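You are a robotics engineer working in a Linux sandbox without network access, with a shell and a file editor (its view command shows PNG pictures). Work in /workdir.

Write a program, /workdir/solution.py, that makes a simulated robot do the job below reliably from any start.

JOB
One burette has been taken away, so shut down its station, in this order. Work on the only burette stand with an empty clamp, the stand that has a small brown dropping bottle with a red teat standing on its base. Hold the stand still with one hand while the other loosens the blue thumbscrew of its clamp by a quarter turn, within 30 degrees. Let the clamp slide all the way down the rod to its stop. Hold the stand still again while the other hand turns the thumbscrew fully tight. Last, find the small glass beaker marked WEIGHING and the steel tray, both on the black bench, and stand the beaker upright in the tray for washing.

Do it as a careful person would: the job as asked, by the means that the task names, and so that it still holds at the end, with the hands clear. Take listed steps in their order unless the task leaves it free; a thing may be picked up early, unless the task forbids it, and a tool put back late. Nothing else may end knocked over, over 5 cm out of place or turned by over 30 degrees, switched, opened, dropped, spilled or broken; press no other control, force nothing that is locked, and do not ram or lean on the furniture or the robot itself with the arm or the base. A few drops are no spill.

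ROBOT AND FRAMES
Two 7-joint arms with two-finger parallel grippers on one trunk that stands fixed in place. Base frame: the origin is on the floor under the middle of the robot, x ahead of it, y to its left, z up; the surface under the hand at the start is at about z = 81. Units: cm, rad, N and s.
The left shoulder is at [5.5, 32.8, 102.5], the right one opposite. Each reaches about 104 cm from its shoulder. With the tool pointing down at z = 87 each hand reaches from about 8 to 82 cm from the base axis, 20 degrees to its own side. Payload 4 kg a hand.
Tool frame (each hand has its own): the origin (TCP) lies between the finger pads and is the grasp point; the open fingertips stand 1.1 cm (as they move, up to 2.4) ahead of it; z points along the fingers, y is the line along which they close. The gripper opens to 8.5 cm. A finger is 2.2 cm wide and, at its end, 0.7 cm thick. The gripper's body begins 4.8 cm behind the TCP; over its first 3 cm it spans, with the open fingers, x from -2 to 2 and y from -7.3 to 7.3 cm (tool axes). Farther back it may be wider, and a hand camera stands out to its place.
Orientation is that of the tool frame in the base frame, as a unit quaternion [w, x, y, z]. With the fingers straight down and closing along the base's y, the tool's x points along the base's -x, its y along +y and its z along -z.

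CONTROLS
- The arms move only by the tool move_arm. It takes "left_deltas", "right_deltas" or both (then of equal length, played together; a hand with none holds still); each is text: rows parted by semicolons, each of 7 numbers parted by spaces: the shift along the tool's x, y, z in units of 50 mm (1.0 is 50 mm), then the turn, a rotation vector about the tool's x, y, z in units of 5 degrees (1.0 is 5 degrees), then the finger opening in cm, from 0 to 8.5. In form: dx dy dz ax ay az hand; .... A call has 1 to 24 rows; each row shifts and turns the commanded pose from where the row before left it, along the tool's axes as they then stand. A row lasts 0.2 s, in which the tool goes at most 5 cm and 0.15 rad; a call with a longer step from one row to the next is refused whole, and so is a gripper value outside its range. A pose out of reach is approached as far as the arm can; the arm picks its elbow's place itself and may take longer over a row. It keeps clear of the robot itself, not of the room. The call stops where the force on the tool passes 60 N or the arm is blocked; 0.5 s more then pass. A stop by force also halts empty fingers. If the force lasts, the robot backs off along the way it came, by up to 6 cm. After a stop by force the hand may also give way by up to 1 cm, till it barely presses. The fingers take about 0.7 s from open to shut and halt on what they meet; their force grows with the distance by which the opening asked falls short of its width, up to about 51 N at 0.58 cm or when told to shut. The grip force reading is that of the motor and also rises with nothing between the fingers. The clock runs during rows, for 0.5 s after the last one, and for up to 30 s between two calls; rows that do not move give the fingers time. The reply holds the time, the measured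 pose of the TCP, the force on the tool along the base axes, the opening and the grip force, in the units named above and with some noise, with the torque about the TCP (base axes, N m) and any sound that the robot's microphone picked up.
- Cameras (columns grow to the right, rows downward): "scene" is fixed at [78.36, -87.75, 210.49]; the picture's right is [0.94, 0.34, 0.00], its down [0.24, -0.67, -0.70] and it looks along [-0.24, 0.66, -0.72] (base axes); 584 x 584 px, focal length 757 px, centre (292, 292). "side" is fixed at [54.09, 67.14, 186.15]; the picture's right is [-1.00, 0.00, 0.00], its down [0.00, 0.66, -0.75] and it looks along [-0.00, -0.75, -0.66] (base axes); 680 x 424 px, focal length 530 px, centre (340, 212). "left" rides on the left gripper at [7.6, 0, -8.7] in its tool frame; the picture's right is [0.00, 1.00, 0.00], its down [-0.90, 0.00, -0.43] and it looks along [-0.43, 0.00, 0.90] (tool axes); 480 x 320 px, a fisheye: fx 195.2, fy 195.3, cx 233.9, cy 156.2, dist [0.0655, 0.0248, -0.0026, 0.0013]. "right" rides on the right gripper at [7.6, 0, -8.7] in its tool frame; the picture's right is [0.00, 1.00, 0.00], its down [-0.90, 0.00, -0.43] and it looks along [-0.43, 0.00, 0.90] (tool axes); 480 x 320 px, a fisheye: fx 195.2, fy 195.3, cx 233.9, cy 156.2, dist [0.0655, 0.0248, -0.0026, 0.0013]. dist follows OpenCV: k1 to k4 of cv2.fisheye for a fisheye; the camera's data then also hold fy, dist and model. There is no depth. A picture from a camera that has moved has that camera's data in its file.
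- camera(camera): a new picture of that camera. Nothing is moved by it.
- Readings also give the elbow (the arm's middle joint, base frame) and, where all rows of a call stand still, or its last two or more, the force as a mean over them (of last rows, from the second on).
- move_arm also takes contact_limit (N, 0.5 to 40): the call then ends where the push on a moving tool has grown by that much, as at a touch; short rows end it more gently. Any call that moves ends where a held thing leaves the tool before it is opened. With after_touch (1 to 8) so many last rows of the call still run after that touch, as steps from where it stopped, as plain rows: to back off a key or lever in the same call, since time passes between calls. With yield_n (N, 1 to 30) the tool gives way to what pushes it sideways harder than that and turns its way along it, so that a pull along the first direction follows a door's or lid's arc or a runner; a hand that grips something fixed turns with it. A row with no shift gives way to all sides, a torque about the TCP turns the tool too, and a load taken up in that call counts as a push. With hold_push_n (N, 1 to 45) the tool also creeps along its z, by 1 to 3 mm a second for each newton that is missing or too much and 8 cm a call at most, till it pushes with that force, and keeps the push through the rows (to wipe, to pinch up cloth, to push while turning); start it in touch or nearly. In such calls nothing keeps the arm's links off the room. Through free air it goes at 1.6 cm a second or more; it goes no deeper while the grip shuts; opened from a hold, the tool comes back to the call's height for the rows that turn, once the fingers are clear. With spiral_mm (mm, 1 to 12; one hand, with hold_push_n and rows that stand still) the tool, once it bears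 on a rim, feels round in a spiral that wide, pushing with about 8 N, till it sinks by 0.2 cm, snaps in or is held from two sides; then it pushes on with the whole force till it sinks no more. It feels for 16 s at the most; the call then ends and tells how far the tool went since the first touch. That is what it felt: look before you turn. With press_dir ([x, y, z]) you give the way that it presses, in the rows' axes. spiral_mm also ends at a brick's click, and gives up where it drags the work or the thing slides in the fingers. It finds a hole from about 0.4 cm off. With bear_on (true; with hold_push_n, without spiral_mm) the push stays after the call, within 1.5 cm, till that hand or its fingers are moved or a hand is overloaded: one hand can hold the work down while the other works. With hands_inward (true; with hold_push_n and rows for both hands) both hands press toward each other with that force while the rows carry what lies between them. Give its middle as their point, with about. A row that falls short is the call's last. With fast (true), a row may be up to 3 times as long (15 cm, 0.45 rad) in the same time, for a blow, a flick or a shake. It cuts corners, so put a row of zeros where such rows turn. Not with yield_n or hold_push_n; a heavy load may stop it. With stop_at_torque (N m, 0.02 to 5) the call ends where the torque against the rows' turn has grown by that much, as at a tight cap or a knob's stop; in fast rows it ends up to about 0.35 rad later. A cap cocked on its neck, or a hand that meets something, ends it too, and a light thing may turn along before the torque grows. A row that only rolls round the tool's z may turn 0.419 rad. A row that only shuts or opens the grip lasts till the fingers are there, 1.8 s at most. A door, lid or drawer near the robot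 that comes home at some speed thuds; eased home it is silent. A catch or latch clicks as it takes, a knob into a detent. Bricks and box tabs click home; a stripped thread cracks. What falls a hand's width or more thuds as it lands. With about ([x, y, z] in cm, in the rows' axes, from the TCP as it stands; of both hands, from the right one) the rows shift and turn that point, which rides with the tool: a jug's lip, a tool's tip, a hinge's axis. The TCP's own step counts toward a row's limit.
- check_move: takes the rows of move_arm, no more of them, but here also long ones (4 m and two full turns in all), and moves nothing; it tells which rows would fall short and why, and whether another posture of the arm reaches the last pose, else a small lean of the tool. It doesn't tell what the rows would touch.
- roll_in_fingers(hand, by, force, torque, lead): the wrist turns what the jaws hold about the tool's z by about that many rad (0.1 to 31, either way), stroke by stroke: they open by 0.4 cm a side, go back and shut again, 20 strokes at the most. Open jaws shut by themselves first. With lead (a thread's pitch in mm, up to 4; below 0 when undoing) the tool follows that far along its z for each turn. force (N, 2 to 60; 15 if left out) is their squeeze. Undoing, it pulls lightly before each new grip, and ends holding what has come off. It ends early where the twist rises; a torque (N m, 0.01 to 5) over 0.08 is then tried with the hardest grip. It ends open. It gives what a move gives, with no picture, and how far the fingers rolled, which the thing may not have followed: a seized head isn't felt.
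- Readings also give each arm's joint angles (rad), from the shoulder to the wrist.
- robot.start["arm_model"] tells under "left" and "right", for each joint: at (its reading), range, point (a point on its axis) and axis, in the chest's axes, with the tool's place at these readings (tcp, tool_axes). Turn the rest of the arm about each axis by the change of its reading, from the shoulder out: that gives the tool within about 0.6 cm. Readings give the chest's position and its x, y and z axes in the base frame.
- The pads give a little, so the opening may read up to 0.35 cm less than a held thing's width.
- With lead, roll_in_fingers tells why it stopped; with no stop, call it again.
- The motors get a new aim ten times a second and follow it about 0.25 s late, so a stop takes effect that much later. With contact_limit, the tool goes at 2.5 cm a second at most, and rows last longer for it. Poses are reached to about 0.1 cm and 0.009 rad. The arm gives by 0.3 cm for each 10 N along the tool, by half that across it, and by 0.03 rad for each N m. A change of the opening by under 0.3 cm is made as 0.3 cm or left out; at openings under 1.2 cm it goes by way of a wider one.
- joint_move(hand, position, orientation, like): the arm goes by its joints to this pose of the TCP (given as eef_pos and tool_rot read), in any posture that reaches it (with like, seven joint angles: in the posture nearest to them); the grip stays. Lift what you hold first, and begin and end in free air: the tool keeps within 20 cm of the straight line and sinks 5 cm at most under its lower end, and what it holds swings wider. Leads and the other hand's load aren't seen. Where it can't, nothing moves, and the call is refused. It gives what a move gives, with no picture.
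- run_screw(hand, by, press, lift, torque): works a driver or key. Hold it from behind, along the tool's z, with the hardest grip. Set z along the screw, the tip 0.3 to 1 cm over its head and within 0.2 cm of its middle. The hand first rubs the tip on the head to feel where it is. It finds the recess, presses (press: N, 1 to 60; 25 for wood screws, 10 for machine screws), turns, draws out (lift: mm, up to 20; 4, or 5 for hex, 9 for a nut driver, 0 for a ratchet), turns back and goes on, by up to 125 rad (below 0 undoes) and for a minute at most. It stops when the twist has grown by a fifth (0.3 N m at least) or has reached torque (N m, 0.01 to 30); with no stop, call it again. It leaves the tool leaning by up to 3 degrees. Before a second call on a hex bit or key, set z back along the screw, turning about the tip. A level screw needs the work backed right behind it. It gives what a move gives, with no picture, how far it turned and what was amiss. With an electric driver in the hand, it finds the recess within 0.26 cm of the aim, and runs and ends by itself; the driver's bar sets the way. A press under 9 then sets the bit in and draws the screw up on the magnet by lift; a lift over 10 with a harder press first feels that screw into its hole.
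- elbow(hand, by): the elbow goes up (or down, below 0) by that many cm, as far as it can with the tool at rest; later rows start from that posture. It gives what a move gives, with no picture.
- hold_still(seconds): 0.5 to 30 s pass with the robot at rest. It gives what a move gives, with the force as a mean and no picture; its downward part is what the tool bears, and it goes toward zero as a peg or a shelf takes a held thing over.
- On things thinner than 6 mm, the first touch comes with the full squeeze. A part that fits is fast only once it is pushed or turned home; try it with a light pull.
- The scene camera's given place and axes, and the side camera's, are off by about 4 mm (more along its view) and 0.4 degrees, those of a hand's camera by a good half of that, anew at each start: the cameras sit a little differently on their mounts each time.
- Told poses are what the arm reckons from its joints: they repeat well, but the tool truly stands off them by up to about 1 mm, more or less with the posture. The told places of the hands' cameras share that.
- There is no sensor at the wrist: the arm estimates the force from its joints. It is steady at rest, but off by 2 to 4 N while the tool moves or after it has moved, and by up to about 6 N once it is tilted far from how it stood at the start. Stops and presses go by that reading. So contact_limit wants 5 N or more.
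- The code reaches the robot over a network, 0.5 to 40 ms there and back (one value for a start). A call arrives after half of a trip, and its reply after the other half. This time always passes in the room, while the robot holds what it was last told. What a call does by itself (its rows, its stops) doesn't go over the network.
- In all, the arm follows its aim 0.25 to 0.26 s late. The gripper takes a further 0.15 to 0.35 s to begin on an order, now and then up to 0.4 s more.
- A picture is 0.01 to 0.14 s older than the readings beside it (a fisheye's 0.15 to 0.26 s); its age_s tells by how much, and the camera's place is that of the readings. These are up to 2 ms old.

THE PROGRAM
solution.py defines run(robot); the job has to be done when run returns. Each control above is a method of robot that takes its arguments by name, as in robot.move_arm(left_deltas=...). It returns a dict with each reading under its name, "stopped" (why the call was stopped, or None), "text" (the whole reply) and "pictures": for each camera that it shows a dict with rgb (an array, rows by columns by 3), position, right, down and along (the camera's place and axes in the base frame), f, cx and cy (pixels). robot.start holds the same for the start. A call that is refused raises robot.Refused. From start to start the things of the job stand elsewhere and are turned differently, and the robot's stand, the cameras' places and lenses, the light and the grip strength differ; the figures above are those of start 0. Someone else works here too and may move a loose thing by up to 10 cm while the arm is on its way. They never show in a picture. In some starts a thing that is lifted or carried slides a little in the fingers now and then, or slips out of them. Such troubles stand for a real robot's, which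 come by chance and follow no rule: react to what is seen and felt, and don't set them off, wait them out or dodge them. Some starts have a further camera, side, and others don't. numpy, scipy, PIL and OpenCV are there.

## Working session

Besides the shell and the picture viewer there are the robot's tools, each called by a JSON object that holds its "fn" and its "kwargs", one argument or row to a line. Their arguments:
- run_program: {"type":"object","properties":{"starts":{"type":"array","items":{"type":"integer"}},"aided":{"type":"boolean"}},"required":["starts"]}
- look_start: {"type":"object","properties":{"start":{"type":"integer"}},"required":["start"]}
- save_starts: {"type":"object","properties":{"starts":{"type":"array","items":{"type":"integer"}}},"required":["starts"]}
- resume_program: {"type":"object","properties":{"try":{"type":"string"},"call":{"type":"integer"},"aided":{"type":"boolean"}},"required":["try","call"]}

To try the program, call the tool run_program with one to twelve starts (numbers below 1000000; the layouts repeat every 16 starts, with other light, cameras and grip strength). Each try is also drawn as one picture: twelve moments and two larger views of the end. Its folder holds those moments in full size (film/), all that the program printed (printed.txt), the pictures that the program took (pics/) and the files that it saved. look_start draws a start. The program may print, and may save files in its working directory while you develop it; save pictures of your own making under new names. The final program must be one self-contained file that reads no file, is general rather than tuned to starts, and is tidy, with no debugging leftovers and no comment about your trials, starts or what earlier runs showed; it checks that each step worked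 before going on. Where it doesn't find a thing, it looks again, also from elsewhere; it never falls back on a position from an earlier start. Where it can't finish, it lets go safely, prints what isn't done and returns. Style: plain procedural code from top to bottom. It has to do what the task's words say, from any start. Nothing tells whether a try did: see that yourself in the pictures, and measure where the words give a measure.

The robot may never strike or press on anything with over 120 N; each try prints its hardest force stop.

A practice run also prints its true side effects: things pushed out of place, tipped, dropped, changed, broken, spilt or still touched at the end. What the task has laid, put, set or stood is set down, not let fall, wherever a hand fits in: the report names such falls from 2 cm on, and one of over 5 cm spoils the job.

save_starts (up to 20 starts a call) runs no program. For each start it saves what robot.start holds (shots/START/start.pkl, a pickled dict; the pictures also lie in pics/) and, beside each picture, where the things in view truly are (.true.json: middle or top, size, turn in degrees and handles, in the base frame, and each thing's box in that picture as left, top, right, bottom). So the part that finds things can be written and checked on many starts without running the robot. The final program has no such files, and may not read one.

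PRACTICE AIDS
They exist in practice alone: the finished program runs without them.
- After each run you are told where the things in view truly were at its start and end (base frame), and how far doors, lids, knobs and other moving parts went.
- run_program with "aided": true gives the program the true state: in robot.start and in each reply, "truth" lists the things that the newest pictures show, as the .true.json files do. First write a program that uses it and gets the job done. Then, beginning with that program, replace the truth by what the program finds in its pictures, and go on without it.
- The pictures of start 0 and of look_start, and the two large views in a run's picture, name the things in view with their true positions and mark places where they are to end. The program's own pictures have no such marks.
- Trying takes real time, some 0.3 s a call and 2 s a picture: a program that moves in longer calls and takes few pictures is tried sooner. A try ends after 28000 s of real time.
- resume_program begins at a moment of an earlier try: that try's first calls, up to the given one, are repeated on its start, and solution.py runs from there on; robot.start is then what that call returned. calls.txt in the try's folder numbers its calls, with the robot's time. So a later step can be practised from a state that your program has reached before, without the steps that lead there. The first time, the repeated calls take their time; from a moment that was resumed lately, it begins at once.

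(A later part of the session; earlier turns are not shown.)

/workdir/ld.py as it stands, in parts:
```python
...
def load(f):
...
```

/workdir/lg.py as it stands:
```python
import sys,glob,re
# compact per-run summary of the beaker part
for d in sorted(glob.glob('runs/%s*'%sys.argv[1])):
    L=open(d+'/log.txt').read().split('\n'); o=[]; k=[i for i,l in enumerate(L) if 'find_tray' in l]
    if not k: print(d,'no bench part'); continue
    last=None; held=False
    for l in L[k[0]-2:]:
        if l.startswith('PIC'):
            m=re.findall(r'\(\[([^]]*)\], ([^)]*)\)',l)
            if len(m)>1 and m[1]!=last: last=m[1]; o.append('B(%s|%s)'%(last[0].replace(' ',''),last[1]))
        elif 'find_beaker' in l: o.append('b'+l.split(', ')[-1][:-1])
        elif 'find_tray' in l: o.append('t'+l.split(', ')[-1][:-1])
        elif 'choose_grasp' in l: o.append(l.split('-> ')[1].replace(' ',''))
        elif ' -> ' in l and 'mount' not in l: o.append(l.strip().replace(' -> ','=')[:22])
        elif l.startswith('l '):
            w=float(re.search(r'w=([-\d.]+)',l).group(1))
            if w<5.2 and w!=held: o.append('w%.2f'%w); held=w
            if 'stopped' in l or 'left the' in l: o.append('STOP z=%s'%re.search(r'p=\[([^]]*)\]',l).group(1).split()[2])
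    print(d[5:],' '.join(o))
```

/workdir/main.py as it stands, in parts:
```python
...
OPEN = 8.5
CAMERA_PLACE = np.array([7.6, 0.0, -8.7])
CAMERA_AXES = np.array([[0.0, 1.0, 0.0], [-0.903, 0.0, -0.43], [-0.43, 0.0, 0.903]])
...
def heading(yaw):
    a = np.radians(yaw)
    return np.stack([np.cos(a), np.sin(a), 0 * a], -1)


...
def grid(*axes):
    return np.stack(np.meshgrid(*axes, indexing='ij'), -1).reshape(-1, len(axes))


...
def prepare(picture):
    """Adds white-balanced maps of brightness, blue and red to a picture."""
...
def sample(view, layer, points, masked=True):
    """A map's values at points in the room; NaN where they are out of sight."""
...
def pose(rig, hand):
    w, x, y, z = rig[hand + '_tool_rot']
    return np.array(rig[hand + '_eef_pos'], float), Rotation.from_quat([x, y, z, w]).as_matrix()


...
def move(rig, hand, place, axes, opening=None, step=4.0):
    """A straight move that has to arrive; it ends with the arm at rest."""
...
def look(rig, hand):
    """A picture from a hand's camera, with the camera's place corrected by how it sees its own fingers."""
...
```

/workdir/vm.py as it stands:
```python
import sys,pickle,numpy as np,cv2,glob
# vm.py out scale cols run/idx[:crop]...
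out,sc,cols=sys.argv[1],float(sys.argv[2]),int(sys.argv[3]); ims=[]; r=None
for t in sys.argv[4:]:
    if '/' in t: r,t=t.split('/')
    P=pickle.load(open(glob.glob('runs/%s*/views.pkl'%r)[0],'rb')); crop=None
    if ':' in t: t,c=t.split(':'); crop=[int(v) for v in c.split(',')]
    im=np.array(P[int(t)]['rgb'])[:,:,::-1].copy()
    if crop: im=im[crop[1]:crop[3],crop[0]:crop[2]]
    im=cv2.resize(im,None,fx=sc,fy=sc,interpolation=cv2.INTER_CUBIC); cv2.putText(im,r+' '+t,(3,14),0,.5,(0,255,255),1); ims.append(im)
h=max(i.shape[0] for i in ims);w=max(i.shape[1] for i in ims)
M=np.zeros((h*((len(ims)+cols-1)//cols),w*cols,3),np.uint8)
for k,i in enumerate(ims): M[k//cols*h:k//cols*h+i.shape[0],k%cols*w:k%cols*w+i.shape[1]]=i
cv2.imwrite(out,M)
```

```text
truly, at the start (base frame, cm): burette stand middle [73.2, 10.6, 111.9], turned -90.0 degrees; third stand thumbscrew middle [68.0, 12.6, 134.4], turned to 0.0 degrees (shut 0.0, open 180.0); third stand burette clamp middle [71.5, 11.8, 134.4], slid to -0.0 (shut 0.0, open 43.0); weighing beaker middle [41.7, 28.1, 84.0], turned -138.0 degrees; steel tray top [42.0, -15.0, 81.3], turned -90.0 degrees; small glass funnel middle [45.0, -40.0, 86.1], turned -90.0 degrees; steel tray middle [42.0, -15.0, 83.1], turned -90.0 degrees; acid burette stopcock middle [66.6, 56.2, 119.9], turned to 0.0 degrees (shut 0.0, open 90.0); upturned acid burette clamp lever middle [68.9, -30.0, 134.4], turned to -0.5 degrees (shut 0.0, open 35.0); fourth stand thumbscrew middle [68.0, -21.6, 134.1], turned to -0.0 degrees (shut 0.0, open 180.0); alkali burette clamp lever middle [68.9, 39.2, 136.7], turned to -0.5 degrees (shut 0.0, open 35.0); second stand thumbscrew middle [68.0, 46.3, 136.7], turned to 0.0 degrees (shut 0.0, open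 180.0); third stand free clamp lever middle [69.0, 18.1, 134.4], turned to -12.0 degrees (shut 0.0, open 35.0); fourth stand burette clamp middle [71.5, -21.7, 134.1], slid to 0.0 (shut 0.0, open 42.0); amber alkali burette clamp lever middle [68.9, -13.7, 133.9], turned to -0.5 degrees (shut 0.0, open 35.0); second stand burette clamp middle [71.5, 46.4, 136.7], slid to 0.0 (shut 0.0, open 45.0)
truly, at the end (base frame, cm): burette stand middle [73.2, 10.6, 111.9], turned -90.0 degrees; third stand thumbscrew middle [68.0, 11.2, 91.4], turned to 0.0 degrees (shut 0.0, open 180.0); third stand burette clamp middle [71.5, 10.4, 91.4], slid to 43.0 (shut 0.0, open 43.0); weighing beaker middle [42.0, -14.6, 84.4], turned 180.0 degrees; steel tray top [42.0, -15.0, 81.3], turned -90.0 degrees; steel tray middle [42.0, -15.0, 83.1], turned -90.0 degrees; small glass funnel middle [45.0, -40.0, 86.1], turned -90.0 degrees; upturned alkali burette clamp lever middle [68.9, 2.3, 91.4], turned to -12.0 degrees (shut 0.0, open 35.0); upturned acid burette clamp lever middle [68.9, -30.0, 134.4], turned to -0.5 degrees (shut 0.0, open 35.0); fourth stand thumbscrew middle [68.0, -21.6, 134.1], turned to -0.0 degrees (shut 0.0, open 180.0); burette stand middle [73.2, -19.7, 111.7], turned -90.0 degrees; fourth stand burette clamp middle [71.5, -21.7, 134.1], slid to 0.0 (shut 0.0, open 42.0); upturned acid burette middle [69.0, -33.7, 147.0], turned 91.0 degrees; beaker middle [80.3, -40.8, 116.7], turned -122.0 degrees; amber alkali burette clamp lever middle [68.9, -13.7, 133.9], turned to -0.5 degrees (shut 0.0, open 35.0); third stand free clamp lever middle [69.0, 16.8, 91.4], turned to -12.0 degrees (shut 0.0, open 35.0)
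truly, parts that move: third stand thumbscrew turns from 0 (shut) to 180 (open) degrees: 0 at the start, 0 to 104 on the way, 0 at the end; third stand burette clamp slides from 0 (shut) to 430 (open) mm: -0 at the start, -0 to 430 on the way, 430 at the end; acid burette stopcock turns from 0 (shut) to 90 (open) degrees: 0 at the start, 0 to 0 on the way, 0 at the end; upturned acid burette clamp lever turns from 0 (shut) to 35 (open) degrees: -0.5 at the start, -0.5 to -0.5 on the way, -0.5 at the end; fourth stand thumbscrew turns from 0 (shut) to 180 (open) degrees: -0 at the start, -0 to -0 on the way, -0 at the end; alkali burette clamp lever turns from 0 (shut) to 35 (open) degrees: -0.5 at the start, -0.5 to -0.5 on the way, -0.5 at the end; second stand thumbscrew turns from 0 (shut) to 180 (open) degrees: 0 at the start, 0 to 0 on the way, 0 at the end; third stand free clamp lever turns from 0 (shut) to 35 (open) degrees: -12 at the start, -12 to -12 on the way, -12 at the end
The station is shut down and the beaker stands in the tray.

start 41: the program ran to its end; ended at 147 s after 82 calls; force stops 0; side effects: none; picture: runs/014_start41/film.png
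truly, at the start (base frame, cm): burette stand middle [73.2, 5.6, 111.9], turned -90.0 degrees; third stand thumbscrew middle [68.0, 7.6, 134.4], turned to 0.0 degrees (shut 0.0, open 180.0); third stand burette clamp middle [71.5, 6.8, 134.4], slid to -0.0 (shut 0.0, open 43.0); weighing beaker middle [54.7, 20.2, 84.0], turned 72.0 degrees; steel tray top [42.0, -20.0, 81.3], turned -90.0 degrees; small glass funnel middle [45.0, -45.0, 86.1], turned -90.0 degrees; steel tray middle [42.0, -20.0, 83.1], turned -90.0 degrees; acid burette stopcock middle [66.6, 51.2, 119.9], turned to 0.0 degrees (shut 0.0, open 90.0); fourth stand thumbscrew middle [68.0, -26.6, 134.1], turned to -0.0 degrees (shut 0.0, open 180.0); upturned acid burette clamp lever middle [68.9, -35.0, 134.4], turned to -0.5 degrees (shut 0.0, open 35.0); alkali burette clamp lever middle [68.9, 34.2, 136.7], turned to -0.5 degrees (shut 0.0, open 35.0); second stand thumbscrew middle [68.0, 41.3, 136.7], turned to 0.0 degrees (shut 0.0, open 180.0); amber alkali burette clamp lever middle [68.9, -18.7, 133.9], turned to -0.5 degrees (shut 0.0, open 35.0); fourth stand burette clamp middle [71.5, -26.7, 134.1], slid to 0.0 (shut 0.0, open 42.0); acid burette clamp lever middle [68.9, 48.8, 136.6], turned to -0.6 degrees (shut 0.0, open 35.0); second stand burette clamp middle [71.5, 41.4, 136.7], slid to 0.0 (shut 0.0, open 45.0)
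truly, at the end (base frame, cm): burette stand middle [73.2, 5.6, 111.9], turned -90.0 degrees; third stand thumbscrew middle [68.0, 6.2, 91.4], turned to 0.0 degrees (shut 0.0, open 180.0); third stand burette clamp middle [71.5, 5.4, 91.4], slid to 43.0 (shut 0.0, open 43.0); weighing beaker middle [42.3, -20.2, 84.4], turned 28.0 degrees; steel tray top [42.0, -20.0, 81.3], turned -90.0 degrees; steel tray middle [42.0, -20.0, 83.1], turned -90.0 degrees; small glass funnel middle [45.0, -45.0, 86.1], turned -90.0 degrees; upturned alkali burette clamp lever middle [68.9, -2.7, 91.4], turned to -12.0 degrees (shut 0.0, open 35.0); upturned acid burette clamp lever middle [68.9, -35.0, 134.4], turned to -0.5 degrees (shut 0.0, open 35.0); fourth stand thumbscrew middle [68.0, -26.6, 134.1], turned to -0.0 degrees (shut 0.0, open 180.0); burette stand middle [73.2, -24.7, 111.7], turned -90.0 degrees; fourth stand burette clamp middle [71.5, -26.7, 134.1], slid to 0.0 (shut 0.0, open 42.0); upturned acid burette middle [69.0, -38.7, 147.0], turned 91.0 degrees; beaker middle [80.3, -45.8, 116.7], turned -122.0 degrees; amber alkali burette clamp lever middle [68.9, -18.7, 133.9], turned to -0.5 degrees (shut 0.0, open 35.0); third stand free clamp lever middle [68.9, 11.7, 91.4], turned to -12.0 degrees (shut 0.0, open 35.0)
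truly, parts that move: third stand thumbscrew turns from 0 (shut) to 180 (open) degrees: 0 at the start, 0 to 104.6 on the way, 0 at the end; third stand burette clamp slides from 0 (shut) to 430 (open) mm: -0 at the start, -0 to 430 on the way, 430 at the end; acid burette stopcock turns from 0 (shut) to 90 (open) degrees: 0 at the start, 0 to 0 on the way, 0 at the end; fourth stand thumbscrew turns from 0 (shut) to 180 (open) degrees: -0 at the start, -0 to -0 on the way, -0 at the end; upturned acid burette clamp lever turns from 0 (shut) to 35 (open) degrees: -0.5 at the start, -0.5 to -0.5 on the way, -0.5 at the end; alkali burette clamp lever turns from 0 (shut) to 35 (open) degrees: -0.5 at the start, -0.5 to -0.5 on the way, -0.5 at the end; second stand thumbscrew turns from 0 (shut) to 180 (open) degrees: 0 at the start, 0 to 0 on the way, 0 at the end; amber alkali burette clamp lever turns from 0 (shut) to 35 (open) degrees: -0.5 at the start, -0.5 to -0.5 on the way, -0.5 at the end
The station is shut down and the beaker stands in the tray.

start 42: the program ran to its end; ended at 148 s after 84 calls; force stops 0; side effects: none; picture: runs/014_start42/film.png
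truly, at the start (base frame, cm): burette stand middle [73.2, 5.6, 111.9], turned -90.0 degrees; third stand thumbscrew middle [68.0, 7.6, 134.4], turned to 0.0 degrees (shut 0.0, open 180.0); third stand burette clamp middle [71.5, 6.8, 134.4], slid to -0.0 (shut 0.0, open 43.0); weighing beaker middle [47.2, 18.7, 84.0], turned -77.0 degrees; steel tray top [42.0, -20.0, 81.3], turned -90.0 degrees; alkali burette pinch bead middle [69.0, 32.6, 120.5], slid to -0.0 (shut 0.0, open 0.2); small glass funnel middle [45.0, -45.0, 86.1], turned -90.0 degrees; steel tray middle [42.0, -20.0, 83.1], turned -90.0 degrees; acid burette stopcock middle [66.6, 51.2, 119.9], turned to 0.0 degrees (shut 0.0, open 90.0); fourth stand thumbscrew middle [68.0, -26.6, 134.1], turned to -0.0 degrees (shut 0.0, open 180.0); upturned acid burette clamp lever middle [68.9, -35.0, 134.4], turned to -0.5 degrees (shut 0.0, open 35.0); alkali burette clamp lever middle [68.9, 34.2, 136.7], turned to -0.5 degrees (shut 0.0, open 35.0); second stand thumbscrew middle [68.0, 41.3, 136.7], turned to 0.0 degrees (shut 0.0, open 180.0); amber alkali burette clamp lever middle [68.9, -18.7, 133.9], turned to -0.5 degrees (shut 0.0, open 35.0); fourth stand burette clamp middle [71.5, -26.7, 134.1], slid to 0.0 (shut 0.0, open 42.0); acid burette clamp lever middle [68.9, 48.8, 136.6], turned to -0.6 degrees (shut 0.0, open 35.0)
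truly, at the end (base frame, cm): burette stand middle [73.1, 5.5, 111.9], turned -90.0 degrees; third stand thumbscrew middle [67.9, 6.2, 91.4], turned to 0.0 degrees (shut 0.0, open 180.0); third stand burette clamp middle [71.4, 5.4, 91.4], slid to 43.0 (shut 0.0, open 43.0); weighing beaker middle [41.9, -20.1, 84.4], turned -121.0 degrees; steel tray top [42.0, -20.0, 81.3], turned -90.0 degrees; steel tray middle [42.0, -20.0, 83.1], turned -90.0 degrees; small glass funnel middle [45.0, -45.0, 86.1], turned -90.0 degrees; upturned alkali burette clamp lever middle [68.9, -2.7, 91.4], turned to -12.0 degrees (shut 0.0, open 35.0); upturned acid burette clamp lever middle [68.9, -35.0, 134.4], turned to -0.5 degrees (shut 0.0, open 35.0); right cupboard left drawer middle [49.2, -10.7, 63.2], slid to 1.4 (shut 0.0, open 36.0); burette stand middle [73.2, -24.7, 111.7], turned -90.0 degrees; fourth stand thumbscrew middle [68.0, -26.6, 134.1], turned to -0.0 degrees (shut 0.0, open 180.0); fourth stand burette clamp middle [71.5, -26.7, 134.1], slid to 0.0 (shut 0.0, open 42.0); upturned acid burette middle [69.0, -38.7, 147.0], turned 91.0 degrees; beaker middle [80.3, -45.8, 116.7], turned -122.0 degrees; amber alkali burette clamp lever middle [68.9, -18.7, 133.9], turned to -0.5 degrees (shut 0.0, open 35.0)
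truly, parts that move: third stand thumbscrew turns from 0 (shut) to 180 (open) degrees: 0 at the start, 0 to 105.5 on the way, 0 at the end; third stand burette clamp slides from 0 (shut) to 430 (open) mm: -0 at the start, -0 to 430 on the way, 430 at the end; alkali burette pinch bead slides from 0 (shut) to 2 (open) mm: -0 at the start, -0 to -0 on the way, -0 at the end; acid burette stopcock turns from 0 (shut) to 90 (open) degrees: 0 at the start, 0 to 0 on the way, 0 at the end; fourth stand thumbscrew turns from 0 (shut) to 180 (open) degrees: -0 at the start, -0 to -0 on the way, -0 at the end; upturned acid burette clamp lever turns from 0 (shut) to 35 (open) degrees: -0.5 at the start, -0.5 to -0.5 on the way, -0.5 at the end; alkali burette clamp lever turns from 0 (shut) to 35 (open) degrees: -0.5 at the start, -0.5 to -0.5 on the way, -0.5 at the end; second stand thumbscrew turns from 0 (shut) to 180 (open) degrees: 0 at the start, 0 to 0 on the way, 0 at the end
The station is shut down and the beaker stands in the tray.
```

```bash
cd /workdir && python3 lg.py 014
```

```text
014_start30 B(40.5,7.5,84.0|0) t0.91 b0.90 (60,62) b1.00 b1.00 b1.00 w4.68 pick_up=True B(42.1,-9.8,90.0|0) t0.79 STOP z=84.52 set_down=True carry_to_tray=[ 41.9   B(42.0,-9.7,84.4|0) t0.87 b0.54 beaker_in_tray=True
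014_start32 B(53.6,3.7,84.0|0) t0.75 b0.89 (0,62) b1.00 b1.00 b1.00 w4.52 pick_up=True B(42.3,-20.3,89.9|0) t0.72 STOP z=84.55 set_down=True carry_to_tray=[ 42.1   B(42.3,-20.3,84.4|0) t0.87 b0.18 t0.93 b1.00 beaker_in_tray=True
014_start33 B(51.7,14.8,84.0|0) t0.92 b0.90 (0,62) b1.00 b1.00 b1.00 w4.68 pick_up=True B(42.3,-9.9,90.1|0) t0.80 STOP z=84.49 set_down=True carry_to_tray=[ 42.1 - B(42.4,-10.0,84.4|0) t0.87 b0.58 beaker_in_tray=True
014_start34 B(32.2,14.6,84.0|0) t0.77 b0.66 (60,62) b1.00 b1.00 b1.00 w4.60 pick_up=True w4.55 B(41.8,-19.7,87.3|1) t0.61 B(43.6,-30.7,87.5|1) t0.51 B(44.4,-40.4,87.5|1) t0.31 STOP z=87.23 set_down=True carry_to_tray=[ 44.5 - B(44.5,-40.5,84.0|0) t0.27 b0.75 beaker_in_tray=True
014_start35 B(46.6,22.0,84.0|0) t0.93 b0.77 (0,75) b1.00 b1.00 b1.00 w4.61 pick_up=True w4.56 B(47.2,-10.1,89.9|0) t0.59 STOP z=84.57 set_down=True carry_to_tray=[47.05 - B(47.2,-10.2,84.4|0) t0.93 b0.45 beaker_in_tray=True
014_start36 B(35.4,18.0,84.0|0) t0.90 b0.82 (60,62) b1.00 b1.00 b1.00 w4.55 pick_up=True w4.61 B(42.2,-10.0,86.5|1) t0.59 B(42.8,-20.7,86.5|1) t0.58 B(43.4,-30.7,86.6|1) t0.30 STOP z=87.49 set_down=True carry_to_tray=[ 43.65  B(43.5,-30.7,84.0|0) t0.38 b0.74 beaker_in_tray=True
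014_start37 B(59.4,1.5,84.0|0) t0.85 b0.91 (0,62) b1.00 b1.00 b1.00 w4.68 pick_up=True w4.60 B(47.3,-10.0,87.2|2) t0.51 B(40.6,-12.3,87.1|2) t0.16 STOP z=86.97 set_down=True carry_to_tray=[ 40.45  B(40.7,-12.4,84.0|0) t0.27 b1.00 beaker_in_tray=True
014_start38 B(52.3,12.3,84.0|0) t0.72 b0.84 (0,62) b1.00 b1.00 b1.00 w4.64 pick_up=True B(47.0,-19.9,90.0|0) t0.80 STOP z=84.48 set_down=True carry_to_tray=[ 46.75  B(47.0,-19.9,84.4|0) t0.87 b0.23 t0.93 b0.88 beaker_in_tray=True
014_start39 B(59.4,24.3,84.0|0) t0.93 b0.84 (0,62) b1.00 b1.00 b1.00 w4.49 pick_up=True B(46.7,-9.5,89.9|0) t0.78 STOP z=84.59 set_down=True carry_to_tray=[ 46.85  B(46.7,-9.5,84.4|0) t0.87 b0.30 t0.93 b0.87 beaker_in_tray=True
014_start40 B(41.7,28.1,84.0|0) t0.85 b0.90 (0,90) b0.94 b1.00 B(43.9,34.0,84.0|0) b0.98 (0,90) b0.98 b1.00 b1.00 w4.52 pick_up=True B(41.9,-14.5,89.8|0) t0.61 w4.47 STOP z=84.48 set_down=True carry_to_tray=[ 41.85  B(42.0,-14.6,84.4|0) t0.87 b0.65 beaker_in_tray=True
014_start41 B(54.7,20.2,84.0|0) t0.65 b0.81 (0,62) b1.00 b1.00 b1.00 w4.64 pick_up=True w4.59 B(42.3,-20.2,89.9|0) t0.68 STOP z=84.49 set_down=True carry_to_tray=[ 42.1   B(42.3,-20.2,84.4|0) t0.81 b1.00 beaker_in_tray=True
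014_start42 B(47.2,18.7,84.0|0) t0.77 b0.88 (0,75) b1.00 b1.00 b1.00 w4.76 pick_up=True B(41.9,-20.1,90.2|0) t0.57 w4.71 STOP z=84.42 set_down=True carry_to_tray=[ 41.9 - B(41.9,-20.1,84.4|0) t0.87 b0.19 t0.91 b0.89 beaker_in_tray=True
```

```bash
cd /workdir
for s in 34 36 37; do echo == $s; sed -n '/pick_up/,$p' runs/014_start$s/log.txt | cut -c1-150 | head -7; done; python3 vm.py v/a.png 1.6 2 014_start34/20:100,0,400,200 014_start36/20:100,0,400,200 014_start37/20:100,0,400,200 014_start38/20:100,0,400,200; cat runs/014_start37/calls.txt | tail -22 | cut -c1-150; ls runs/014_start37 runs/014_start37/film
```

```text
== 34
    pick_up -> True
l t=132.4 n=6 p=[32.04 14.53 90.1 ] z=[ 0.24  0.4  -0.89] e=[ 0.02 -0.08  0.  ] 0.000 F=[1.6, -1.4, 1.6] M=[0.24, 0.12, 0.0] w=4.55 q=[ 0.4  0.6 -0.9 
l t=136.3 n=17 p=[ 41.87 -19.69  89.95] z=[ 0.33 -0.33 -0.89] e=[ 0.07  0.06 -0.15] 0.002 F=[2.1, 0.0, -1.2] M=[-0.02, 0.15, 0.11] w=4.55 q=[ 0.4  1. 
    mount_error -> [-0.09  0.16  0.29]
PIC 20 right [([67.9, 6.2, 91.4], 0.0), ([41.8, -19.7, 87.3], 1), ([43.8, -32.8, 83.1], 0)]
    find_tray -> ([ 43.65 -30.7   96.25], 0.61)
l t=137.7 n=3 p=[ 41.87 -19.68  90.06] z=[ 0.33 -0.33 -0.89] e=[ 0.    0.01 -0.04] 0.000 F=[0.1, 0.4, -1.4] M=[-0.09, -0.02, -0.06] w=4.55 q=[ 0.4  1.
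== 36
    pick_up -> True
l t=133.7 n=6 p=[35.41 18.18 90.08] z=[ 0.24  0.4  -0.88] e=[ 0.01  0.03 -0.02] 0.000 F=[2.1, 3.1, -0.6] M=[-0.25, 0.29, -0.04] w=4.61 q=[ 0.2  0.6 -1
l t=137.7 n=17 p=[ 42.28 -10.06  90.02] z=[ 0.33 -0.33 -0.88] e=[ 0.18 -0.01 -0.08] 0.007 F=[1.1, 2.4, 1.1] M=[-0.21, 0.04, -0.11] w=4.61 q=[ 0.2  0.9
    mount_error -> [ 0.05  0.1  -0.1 ]
PIC 20 right [([68.0, 16.2, 91.4], 0.0), ([42.2, -10.0, 86.5], 1), ([43.3, -23.1, 83.1], 0)]
    find_tray -> ([ 42.95 -20.75  97.25], 0.59)
l t=139.0 n=3 p=[ 42.28 -10.07  90.14] z=[ 0.33 -0.33 -0.89] e=[ 0.   -0.01  0.04] 0.003 F=[1.4, 1.6, 0.5] M=[-0.17, 0.06, -0.1] w=4.61 q=[ 0.2  0.9 -
== 37
    pick_up -> True
l t=132.2 n=7 p=[59.27  1.46 90.09] z=[ 0.47 -0.   -0.88] e=[-0.07 -0.07 -0.01] 0.000 F=[-0.7, 0.2, -1.2] M=[0.12, -0.15, 0.0] w=4.60 q=[ 0.1  1.  -1.
l t=134.5 n=9 p=[47.08 -9.94 90.15] z=[ 0.33 -0.34 -0.88] e=[-0.02  0.01  0.05] 0.003 F=[-1.1, 0.8, -0.1] M=[-0.03, 0.1, 0.17] w=4.60 q=[ 0.1  1.  -1.
    mount_error -> [-0.    0.03  0.29]
PIC 20 right [([73.0, 16.2, 91.4], 0.0), ([47.3, -10.0, 87.2], 2), ([37.6, -13.3, 83.1], 0)]
    find_tray -> ([ 40.45 -12.3  107.  ], 0.51)
l t=135.8 n=3 p=[47.12 -9.93 90.05] z=[ 0.33 -0.34 -0.88] e=[ 0.04  0.01 -0.05] 0.002 F=[-1.1, 0.9, 0.1] M=[0.07, 0.03, 0.12] w=4.60 q=[ 0.1  1.  -1.4
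63 114.6 s camera
64 118.8 s move_arm
65 121.1 s move_arm
66 121.1 s camera
67 122.6 s move_arm
68 122.6 s camera
69 124.1 s move_arm
70 124.1 s camera
71 125.4 s move_arm
72 128.5 s move_arm
73 130.3 s move_arm
74 132.2 s move_arm
75 134.5 s move_arm
76 134.5 s camera
77 135.8 s move_arm
78 137.3 s move_arm
79 137.3 s camera
80 139.8 s move_arm
81 141.1 s move_arm
82 142.8 s move_arm
83 143.9 s move_arm
84 143.9 s camera
runs/014_start37:
calls.txt
film
film.png
log.txt
pics
printed.txt
solution.py
views.pkl

runs/014_start37/film:
00_0s.png
01_20s.png
02_31s.png
03_44s.png
04_57s.png
05_70s.png
06_77s.png
07_91s.png
08_109s.png
09_121s.png
10_136s.png
11_144s.png
```

View /workdir/v/a.png

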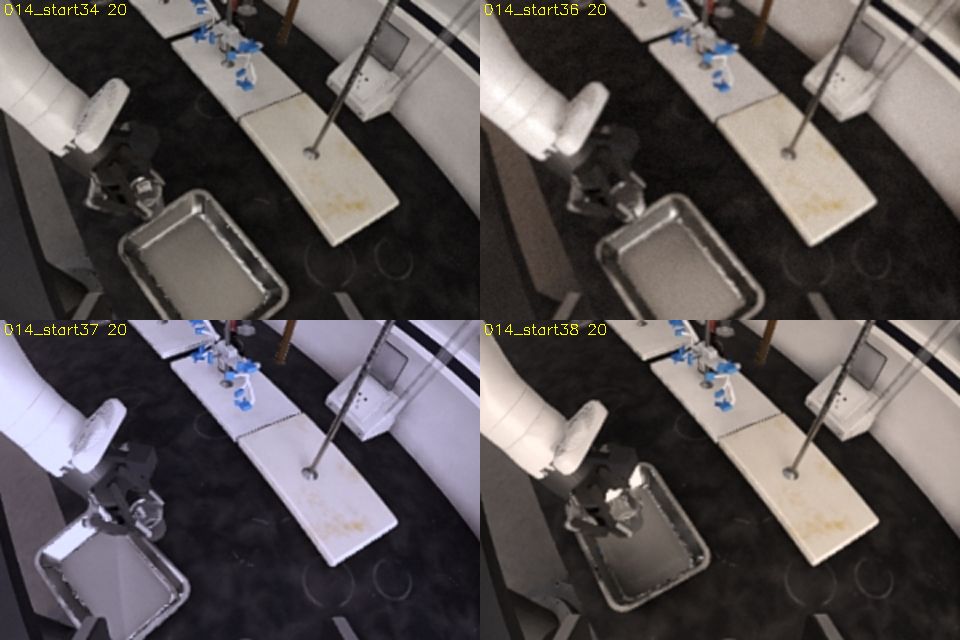

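```bash
cd /workdir && cat > x2.py <<'E'

def run(robot):
    rig = dict(robot.start, robot=robot); rig['asked'] = {'left': 0, 'right': OPEN}
    rig['pad views'] = {'left': [], 'right': []}; rig['mount'] = {'left': np.zeros(3), 'right': np.zeros(3)}
    def tr():
        look(rig, 'left'); b = _T['weighing beaker']; p = pose(rig, 'left')[0]
        print('%.1f' % rig['time'], p[2].round(2), np.array(b['centre']) - p, b['tilt'], rig['left_grip_width'], rig['left_grasp_force'], rig['stopped'])
    try:
        tr()
        p, r = pose(rig, 'left')
        for d in ([0, 0, 2], [0, 0, 4], [0, 0, 6], [-2, 4, 6], [-4, 8, 6], [-6, 12, 6], [-6, 12, 9], [-6, 4, 9]):
            move(rig, 'left', p + d, r, step=2); tr()
    finally: pickle.dump(_V, open('views.pkl', 'wb'))
E
cat main.py dbg.py x2.py > solution.py; grep -n move_arm runs/014_start36/calls.txt | sed -n '48,60p' | tr '\n' ' '
```

```text
69:69 126.0 s move_arm 71:71 127.3 s move_arm 72:72 130.2 s move_arm 73:73 132.0 s move_arm 74:74 133.7 s move_arm 75:75 137.7 s move_arm 77:77 139.0 s move_arm 78:78 140.9 s move_arm 80:80 142.1 s move_arm 81:81 144.0 s move_arm 83:83 146.3 s move_arm 84:84 147.5 s move_arm 85:85 149.2 s move_arm 
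```

{"fn": "resume_program", "kwargs": {
  "try": "014_start37",
  "call": 73,
  "aided": true
}}

```text
start 37: the program ran to its end; ended at 143 s after 17 calls; force stops 0; side effects: weighing beaker is still touched; picture: runs/015_start37/film.png
truly, at the start (base frame, cm): burette stand middle [78.2, 15.6, 111.9], turned -90.0 degrees; third stand thumbscrew middle [73.0, 17.6, 134.4], turned to 0.0 degrees (shut 0.0, open 180.0); third stand burette clamp middle [76.5, 16.8, 134.4], slid to -0.0 (shut 0.0, open 43.0); weighing beaker middle [59.4, 1.5, 84.0], turned -109.0 degrees; steel tray top [47.0, -10.0, 81.3], turned -90.0 degrees; small glass funnel middle [50.0, -35.0, 86.1], turned -90.0 degrees; steel tray middle [47.0, -10.0, 83.1], turned -90.0 degrees; upturned acid burette clamp lever middle [73.9, -25.0, 134.4], turned to -0.5 degrees (shut 0.0, open 35.0); third stand free clamp lever middle [74.0, 23.1, 134.4], turned to -12.0 degrees (shut 0.0, open 35.0); fourth stand thumbscrew middle [73.0, -16.6, 134.1], turned to -0.0 degrees (shut 0.0, open 180.0); alkali burette clamp lever middle [73.9, 44.2, 136.7], turned to -0.5 degrees (shut 0.0, open 35.0)
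truly, at the end (base frame, cm): burette stand middle [78.2, 15.6, 111.9], turned -90.0 degrees; third stand thumbscrew middle [73.0, 16.2, 91.4], turned to 0.0 degrees (shut 0.0, open 180.0); third stand burette clamp middle [76.5, 15.4, 91.4], slid to 43.0 (shut 0.0, open 43.0); weighing beaker middle [53.5, 5.6, 91.0], turned -111.0 degrees; steel tray top [47.0, -10.0, 81.3], turned -90.0 degrees; steel tray middle [47.0, -10.0, 83.1], turned -90.0 degrees; upturned alkali burette clamp lever middle [73.9, 7.3, 91.4], turned to -12.0 degrees (shut 0.0, open 35.0); third stand free clamp lever middle [73.9, 21.8, 91.4], turned to -12.0 degrees (shut 0.0, open 35.0); dropper middle [80.7, 20.6, 90.8], turned -120.0 degrees; dropping bottle middle [80.7, 20.6, 88.0], turned -120.0 degrees; burette stand middle [78.2, -14.7, 111.7], turned -90.0 degrees; upturned acid burette clamp lever middle [73.9, -25.0, 134.4], turned to -0.5 degrees (shut 0.0, open 35.0); small glass funnel middle [50.0, -35.0, 86.1], turned -90.0 degrees; fourth stand thumbscrew middle [73.0, -16.6, 134.1], turned to -0.0 degrees (shut 0.0, open 180.0); fourth stand burette clamp middle [76.5, -16.7, 134.1], slid to 0.0 (shut 0.0, open 42.0); upturned acid burette middle [74.0, -28.7, 147.0], turned 91.0 degrees
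truly, parts that move: third stand thumbscrew turns from 0 (shut) to 180 (open) degrees: 0 at the start, 0 to 105.5 on the way, 0 at the end; third stand burette clamp slides from 0 (shut) to 430 (open) mm: -0 at the start, -0 to 430 on the way, 430 at the end; upturned acid burette clamp lever turns from 0 (shut) to 35 (open) degrees: -0.5 at the start, -0.5 to -0.5 on the way, -0.5 at the end; third stand free clamp lever turns from 0 (shut) to 35 (open) degrees: -12 at the start, -12 to -12 on the way, -12 at the end; fourth stand thumbscrew turns from 0 (shut) to 180 (open) degrees: -0 at the start, -0 to -0 on the way, -0 at the end; alkali burette clamp lever turns from 0 (shut) to 35 (open) degrees: -0.5 at the start, -0.5 to -0.5 on the way, -0.5 at the end; upturned alkali burette clamp lever turns from 0 (shut) to 35 (open) degrees: -12 at the start, -12 to -12 on the way, -12 at the end; amber alkali burette clamp lever turns from 0 (shut) to 35 (open) degrees: -0.5 at the start, -0.5 to -0.5 on the way, -0.5 at the end
130.3 83.99 [ 0.05 -0.04  0.01] 0 4.68 44.2 None
132.2 85.99 [ 0.11  0.05 -1.99] 1 4.56 45.6 None
133.5 87.96 [ 0.06  0.04 -1.96] 1 4.56 45.7 None
134.8 89.99 [ 0.09  0.02 -1.99] 2 4.56 45.7 None
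136.3 89.96 [ 0.11  0.1  -1.96] 1 4.56 45.7 None
137.9 90.03 [ 0.15  0.01 -2.03] 1 4.56 45.8 None
139.4 89.94 [ 0.05  0.   -1.94] 1 4.56 46.0 None
140.7 93.01 [ 0.07  0.04 -2.01] 1 4.56 46.0 None
142.6 92.95 [ 0.13  0.08 -1.95] 1 4.56 45.5 None
```

```bash
cd /workdir && python3 vm.py v/a.png 1.9 2 015_start37/0 1 3 6
```

```text
(no output)
```

View /workdir/v/a.png

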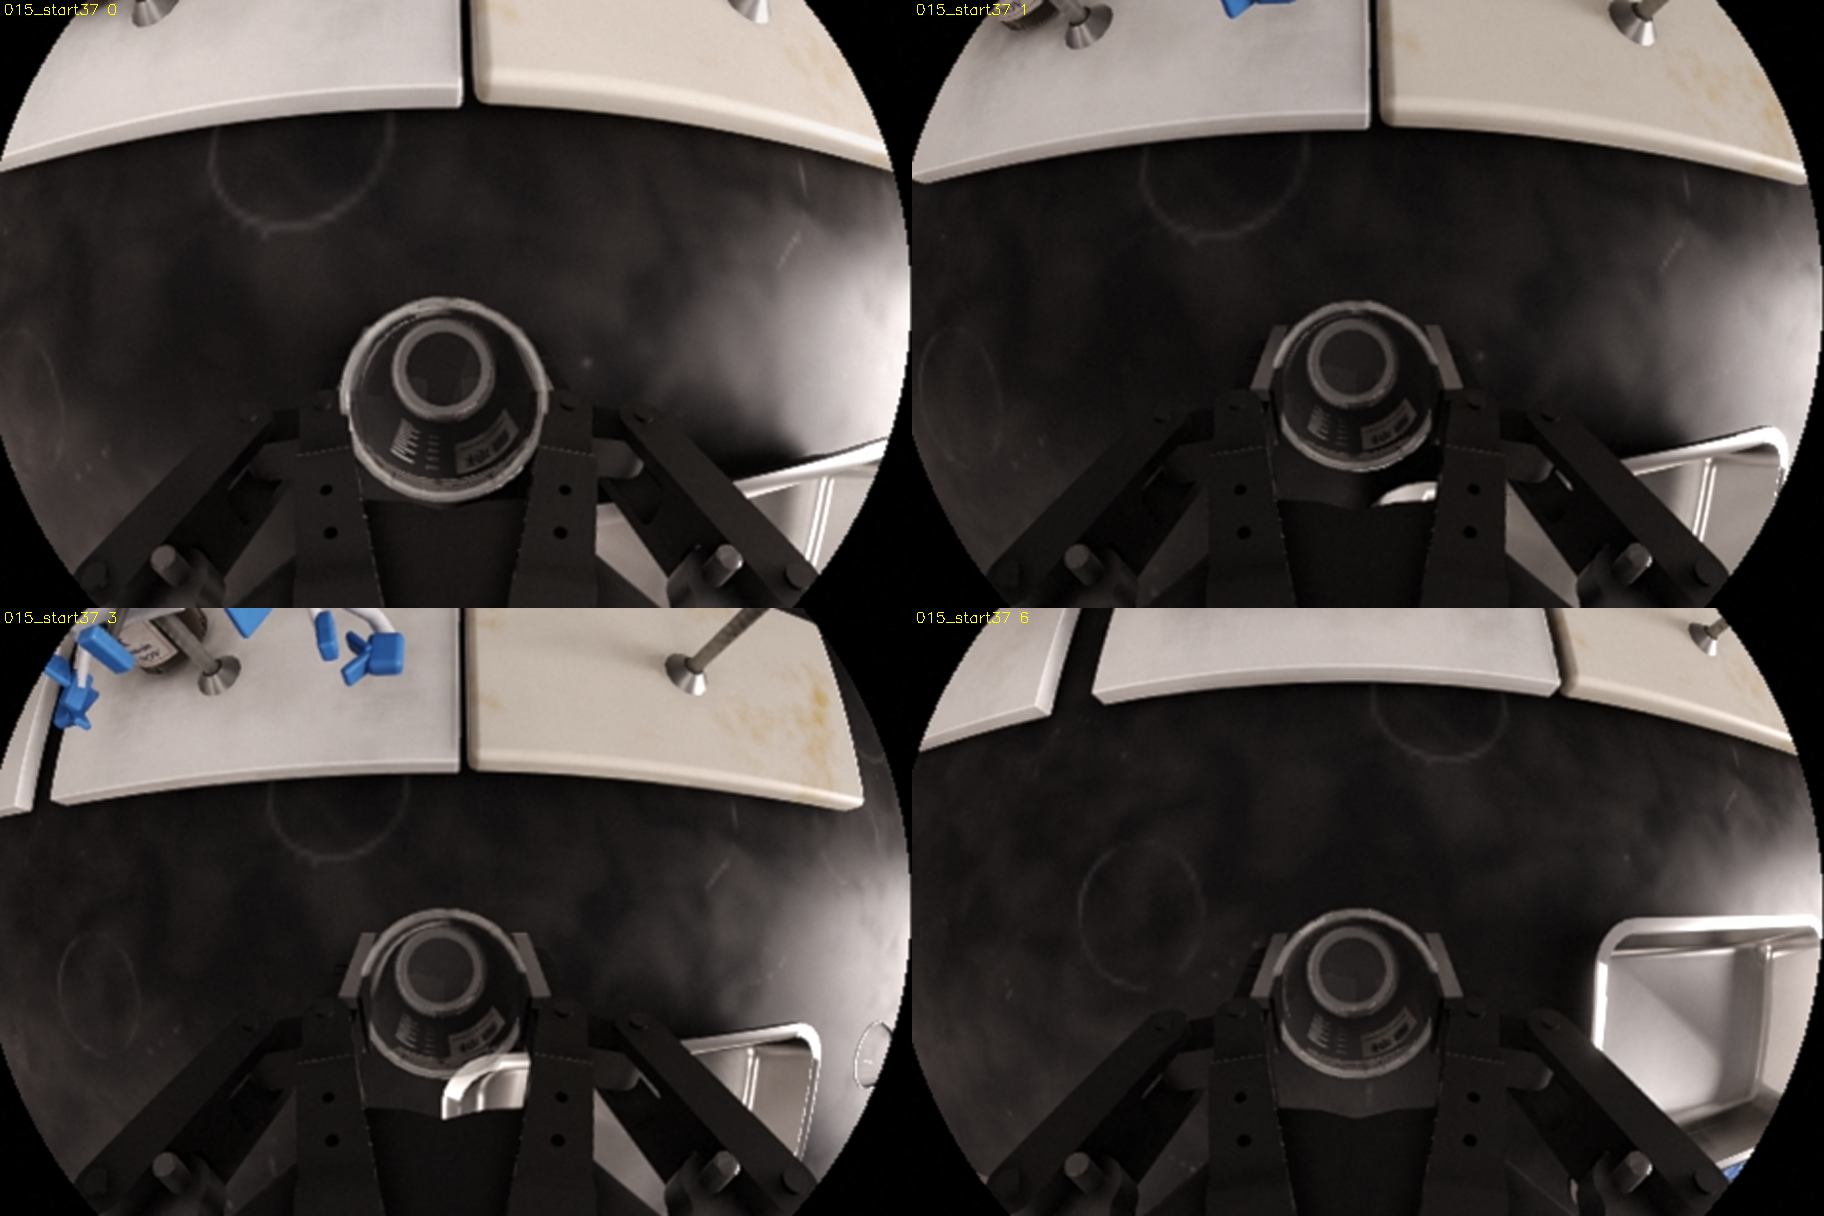

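```bash
cd /workdir && cat ld.py | head -20; cat > e21.py <<'E'
import glob,pickle,numpy as np,main as M,time
from main import *
np.set_printoptions(precision=2,suppress=True,linewidth=200)
def rs(view, rims, w):
    outward = heading(np.arange(0, 360, 15))
    middle, radius = rims[:, None, :3], rims[:, None, 3:]
    blur = np.maximum(np.linalg.norm(middle - view['position'], axis=-1, keepdims=True) * 2.5 / view['f'], w)
    inner, line, outer = [sample(view, 'log', middle + (radius + k * blur) * outward, False) for k in (-1, 0, 1)]
    return np.nan_to_num(np.clip(line - np.maximum(inner, outer), -0.03, 0.12)).mean(1) / 0.12
def held(view,tcp,w):
    o=np.arange(-1,1.01,.125)
    rims=grid(tcp[0]+o,tcp[1]+o,tcp[2]+np.arange(-2.5,3.5,.15),[2.4]); s=rs(view,rims,w)
    b=rims[np.argmax(s)]; far=abs(rims[:,2]-b[2])>1
    return '%.2f (%.2f/%.2f)'%(b[2]-5.6,s.max(),s[far].max())
def tcp_of(v):
    R=np.array([v['right'],v['down'],v['along']]).T@CAMERA_AXES
    return np.array(v['position'])-R@CAMERA_PLACE
for v in pickle.load(open('runs/015_start37/views.pkl','rb')):
    w=prepare(v); print(v['truth']['weighing beaker']['centre'][2]-3,[held(w,tcp_of(v),k) for k in (0,.2,.3)])
for d in sorted(glob.glob('runs/008_*')):
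    P=pickle.load(open(d+'/pics.pkl','rb'))
    for t in ('bk5','bk6','bk7','bk8'):
        if t in P:
            v,T,r=P[t]; w=prepare(v); print(d[-2:],t,'%.1f'%(T['weighing beaker']['centre'][2]-3),[held(w,tcp_of(v),k) for k in (0,.2,.3)])
E
python3 e21.py
```

```text
import pickle,glob,time,sys,warnings
from per import *
from lib import pose
warnings.simplefilter('ignore')
np.set_printoptions(precision=2,suppress=True,linewidth=200)
RIGHT=('sv2','rod','bot0')
def load(f):
    P=pickle.load(open(f,'rb')); V={}
    for k,v in P.items():
        V[k]=prepare(v[0]); V[k]['hand']='right' if k.startswith(RIGHT) else 'left'; V[k]['tool']=pose(v[2],V[k]['hand']); V[k]['truth']=v[1]
    for h,tags in [('left',['sv0','sv1']),('right',['sv2'])]:
        d,s=mount_error([V[t] for t in tags])
        for v in V.values():
            if v['hand']==h: v['position']=v['position']+v['tool'][1]@(d+[.1,0,0])
    return V
81.0 ['80.89 (0.65/0.26)', '80.89 (1.00/0.39)', '80.74 (1.00/0.44)']
81.0 ['81.06 (0.61/0.36)', '81.06 (0.74/0.47)', '80.91 (0.76/0.62)']
83.0 ['83.06 (0.70/0.32)', '83.06 (0.74/0.44)', '82.91 (0.76/0.59)']
85.0 ['85.09 (0.55/0.31)', '85.09 (0.58/0.41)', '85.09 (0.64/0.49)']
85.0 ['85.04 (0.69/0.30)', '85.04 (0.72/0.40)', '84.89 (0.74/0.63)']
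85.0 ['85.11 (0.69/0.35)', '85.11 (0.73/0.49)', '84.96 (0.74/0.59)']
85.0 ['85.02 (0.66/0.30)', '85.02 (0.71/0.43)', '84.87 (0.74/0.60)']
88.0 ['88.09 (0.67/0.31)', '88.09 (0.72/0.46)', '87.94 (0.74/0.59)']
88.0 ['88.01 (0.67/0.37)', '88.01 (0.73/0.44)', '87.86 (0.74/0.55)']
17 bk5 81.0 ['81.63 (0.96/0.30)', '81.48 (1.00/0.43)', '81.48 (1.00/0.47)']
17 bk6 86.3 ['86.94 (0.81/0.20)', '86.79 (1.00/0.38)', '86.79 (1.00/0.47)']
17 bk7 86.2 ['86.91 (0.68/0.31)', '86.91 (0.98/0.37)', '87.06 (0.99/0.56)']
17 bk8 81.4 ['82.04 (0.65/0.28)', '81.89 (0.90/0.43)', '81.89 (1.00/0.46)']
18 bk5 81.0 ['81.66 (0.37/0.16)', '81.81 (0.62/0.29)', '81.81 (0.73/0.42)']
18 bk6 86.2 ['86.56 (0.37/0.11)', '87.01 (0.62/0.32)', '87.01 (0.69/0.40)']
18 bk7 86.1 ['86.42 (0.26/0.11)', '85.82 (0.30/0.30)', '86.57 (0.33/0.26)']
18 bk8 81.4 ['81.73 (0.25/0.10)', '82.03 (0.30/0.21)', '82.03 (0.29/0.21)']
19 bk5 81.0 ['80.92 (0.42/0.17)', '81.22 (0.59/0.26)', '81.22 (0.76/0.38)']
19 bk6 85.5 ['85.75 (0.35/0.20)', '85.75 (0.66/0.25)', '85.60 (0.77/0.31)']
19 bk7 85.4 ['85.14 (0.38/0.15)', '85.14 (0.37/0.21)', '85.44 (0.26/0.25)']
19 bk8 81.4 ['81.15 (0.34/0.22)', '81.75 (0.40/0.32)', '81.45 (0.53/0.29)']
20 bk5 81.0 ['80.55 (0.32/0.16)', '81.00 (0.58/0.36)', '81.00 (0.67/0.39)']
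20 bk6 86.3 ['86.32 (0.27/0.19)', '86.32 (0.59/0.26)', '86.32 (0.67/0.28)']
20 bk7 86.2 ['85.92 (0.31/0.19)', '86.07 (0.45/0.31)', '85.92 (0.50/0.34)']
20 bk8 81.4 ['81.09 (0.35/0.17)', '81.24 (0.54/0.27)', '81.24 (0.64/0.30)']
28 bk5 81.0 ['81.62 (0.93/0.20)', '81.62 (1.00/0.33)', '81.47 (1.00/0.40)']
28 bk6 86.2 ['86.86 (0.91/0.23)', '86.86 (1.00/0.41)', '86.71 (1.00/0.46)']
28 bk7 86.1 ['86.76 (0.79/0.24)', '86.76 (0.99/0.40)', '86.61 (1.00/0.47)']
28 bk8 81.4 ['82.03 (0.55/0.24)', '82.03 (0.89/0.36)', '81.88 (0.92/0.42)']
29 bk5 81.0 ['81.51 (0.79/0.21)', '81.51 (1.00/0.33)', '81.36 (1.00/0.42)']
29 bk6 86.1 ['86.63 (0.53/0.24)', '86.63 (1.00/0.38)', '86.63 (1.00/0.55)']
29 bk7 86.3 ['86.97 (0.54/0.22)', '86.82 (0.78/0.39)', '86.97 (0.91/0.51)']
29 bk8 81.4 ['82.06 (0.46/0.20)', '81.91 (0.74/0.45)', '81.91 (0.85/0.52)']
```

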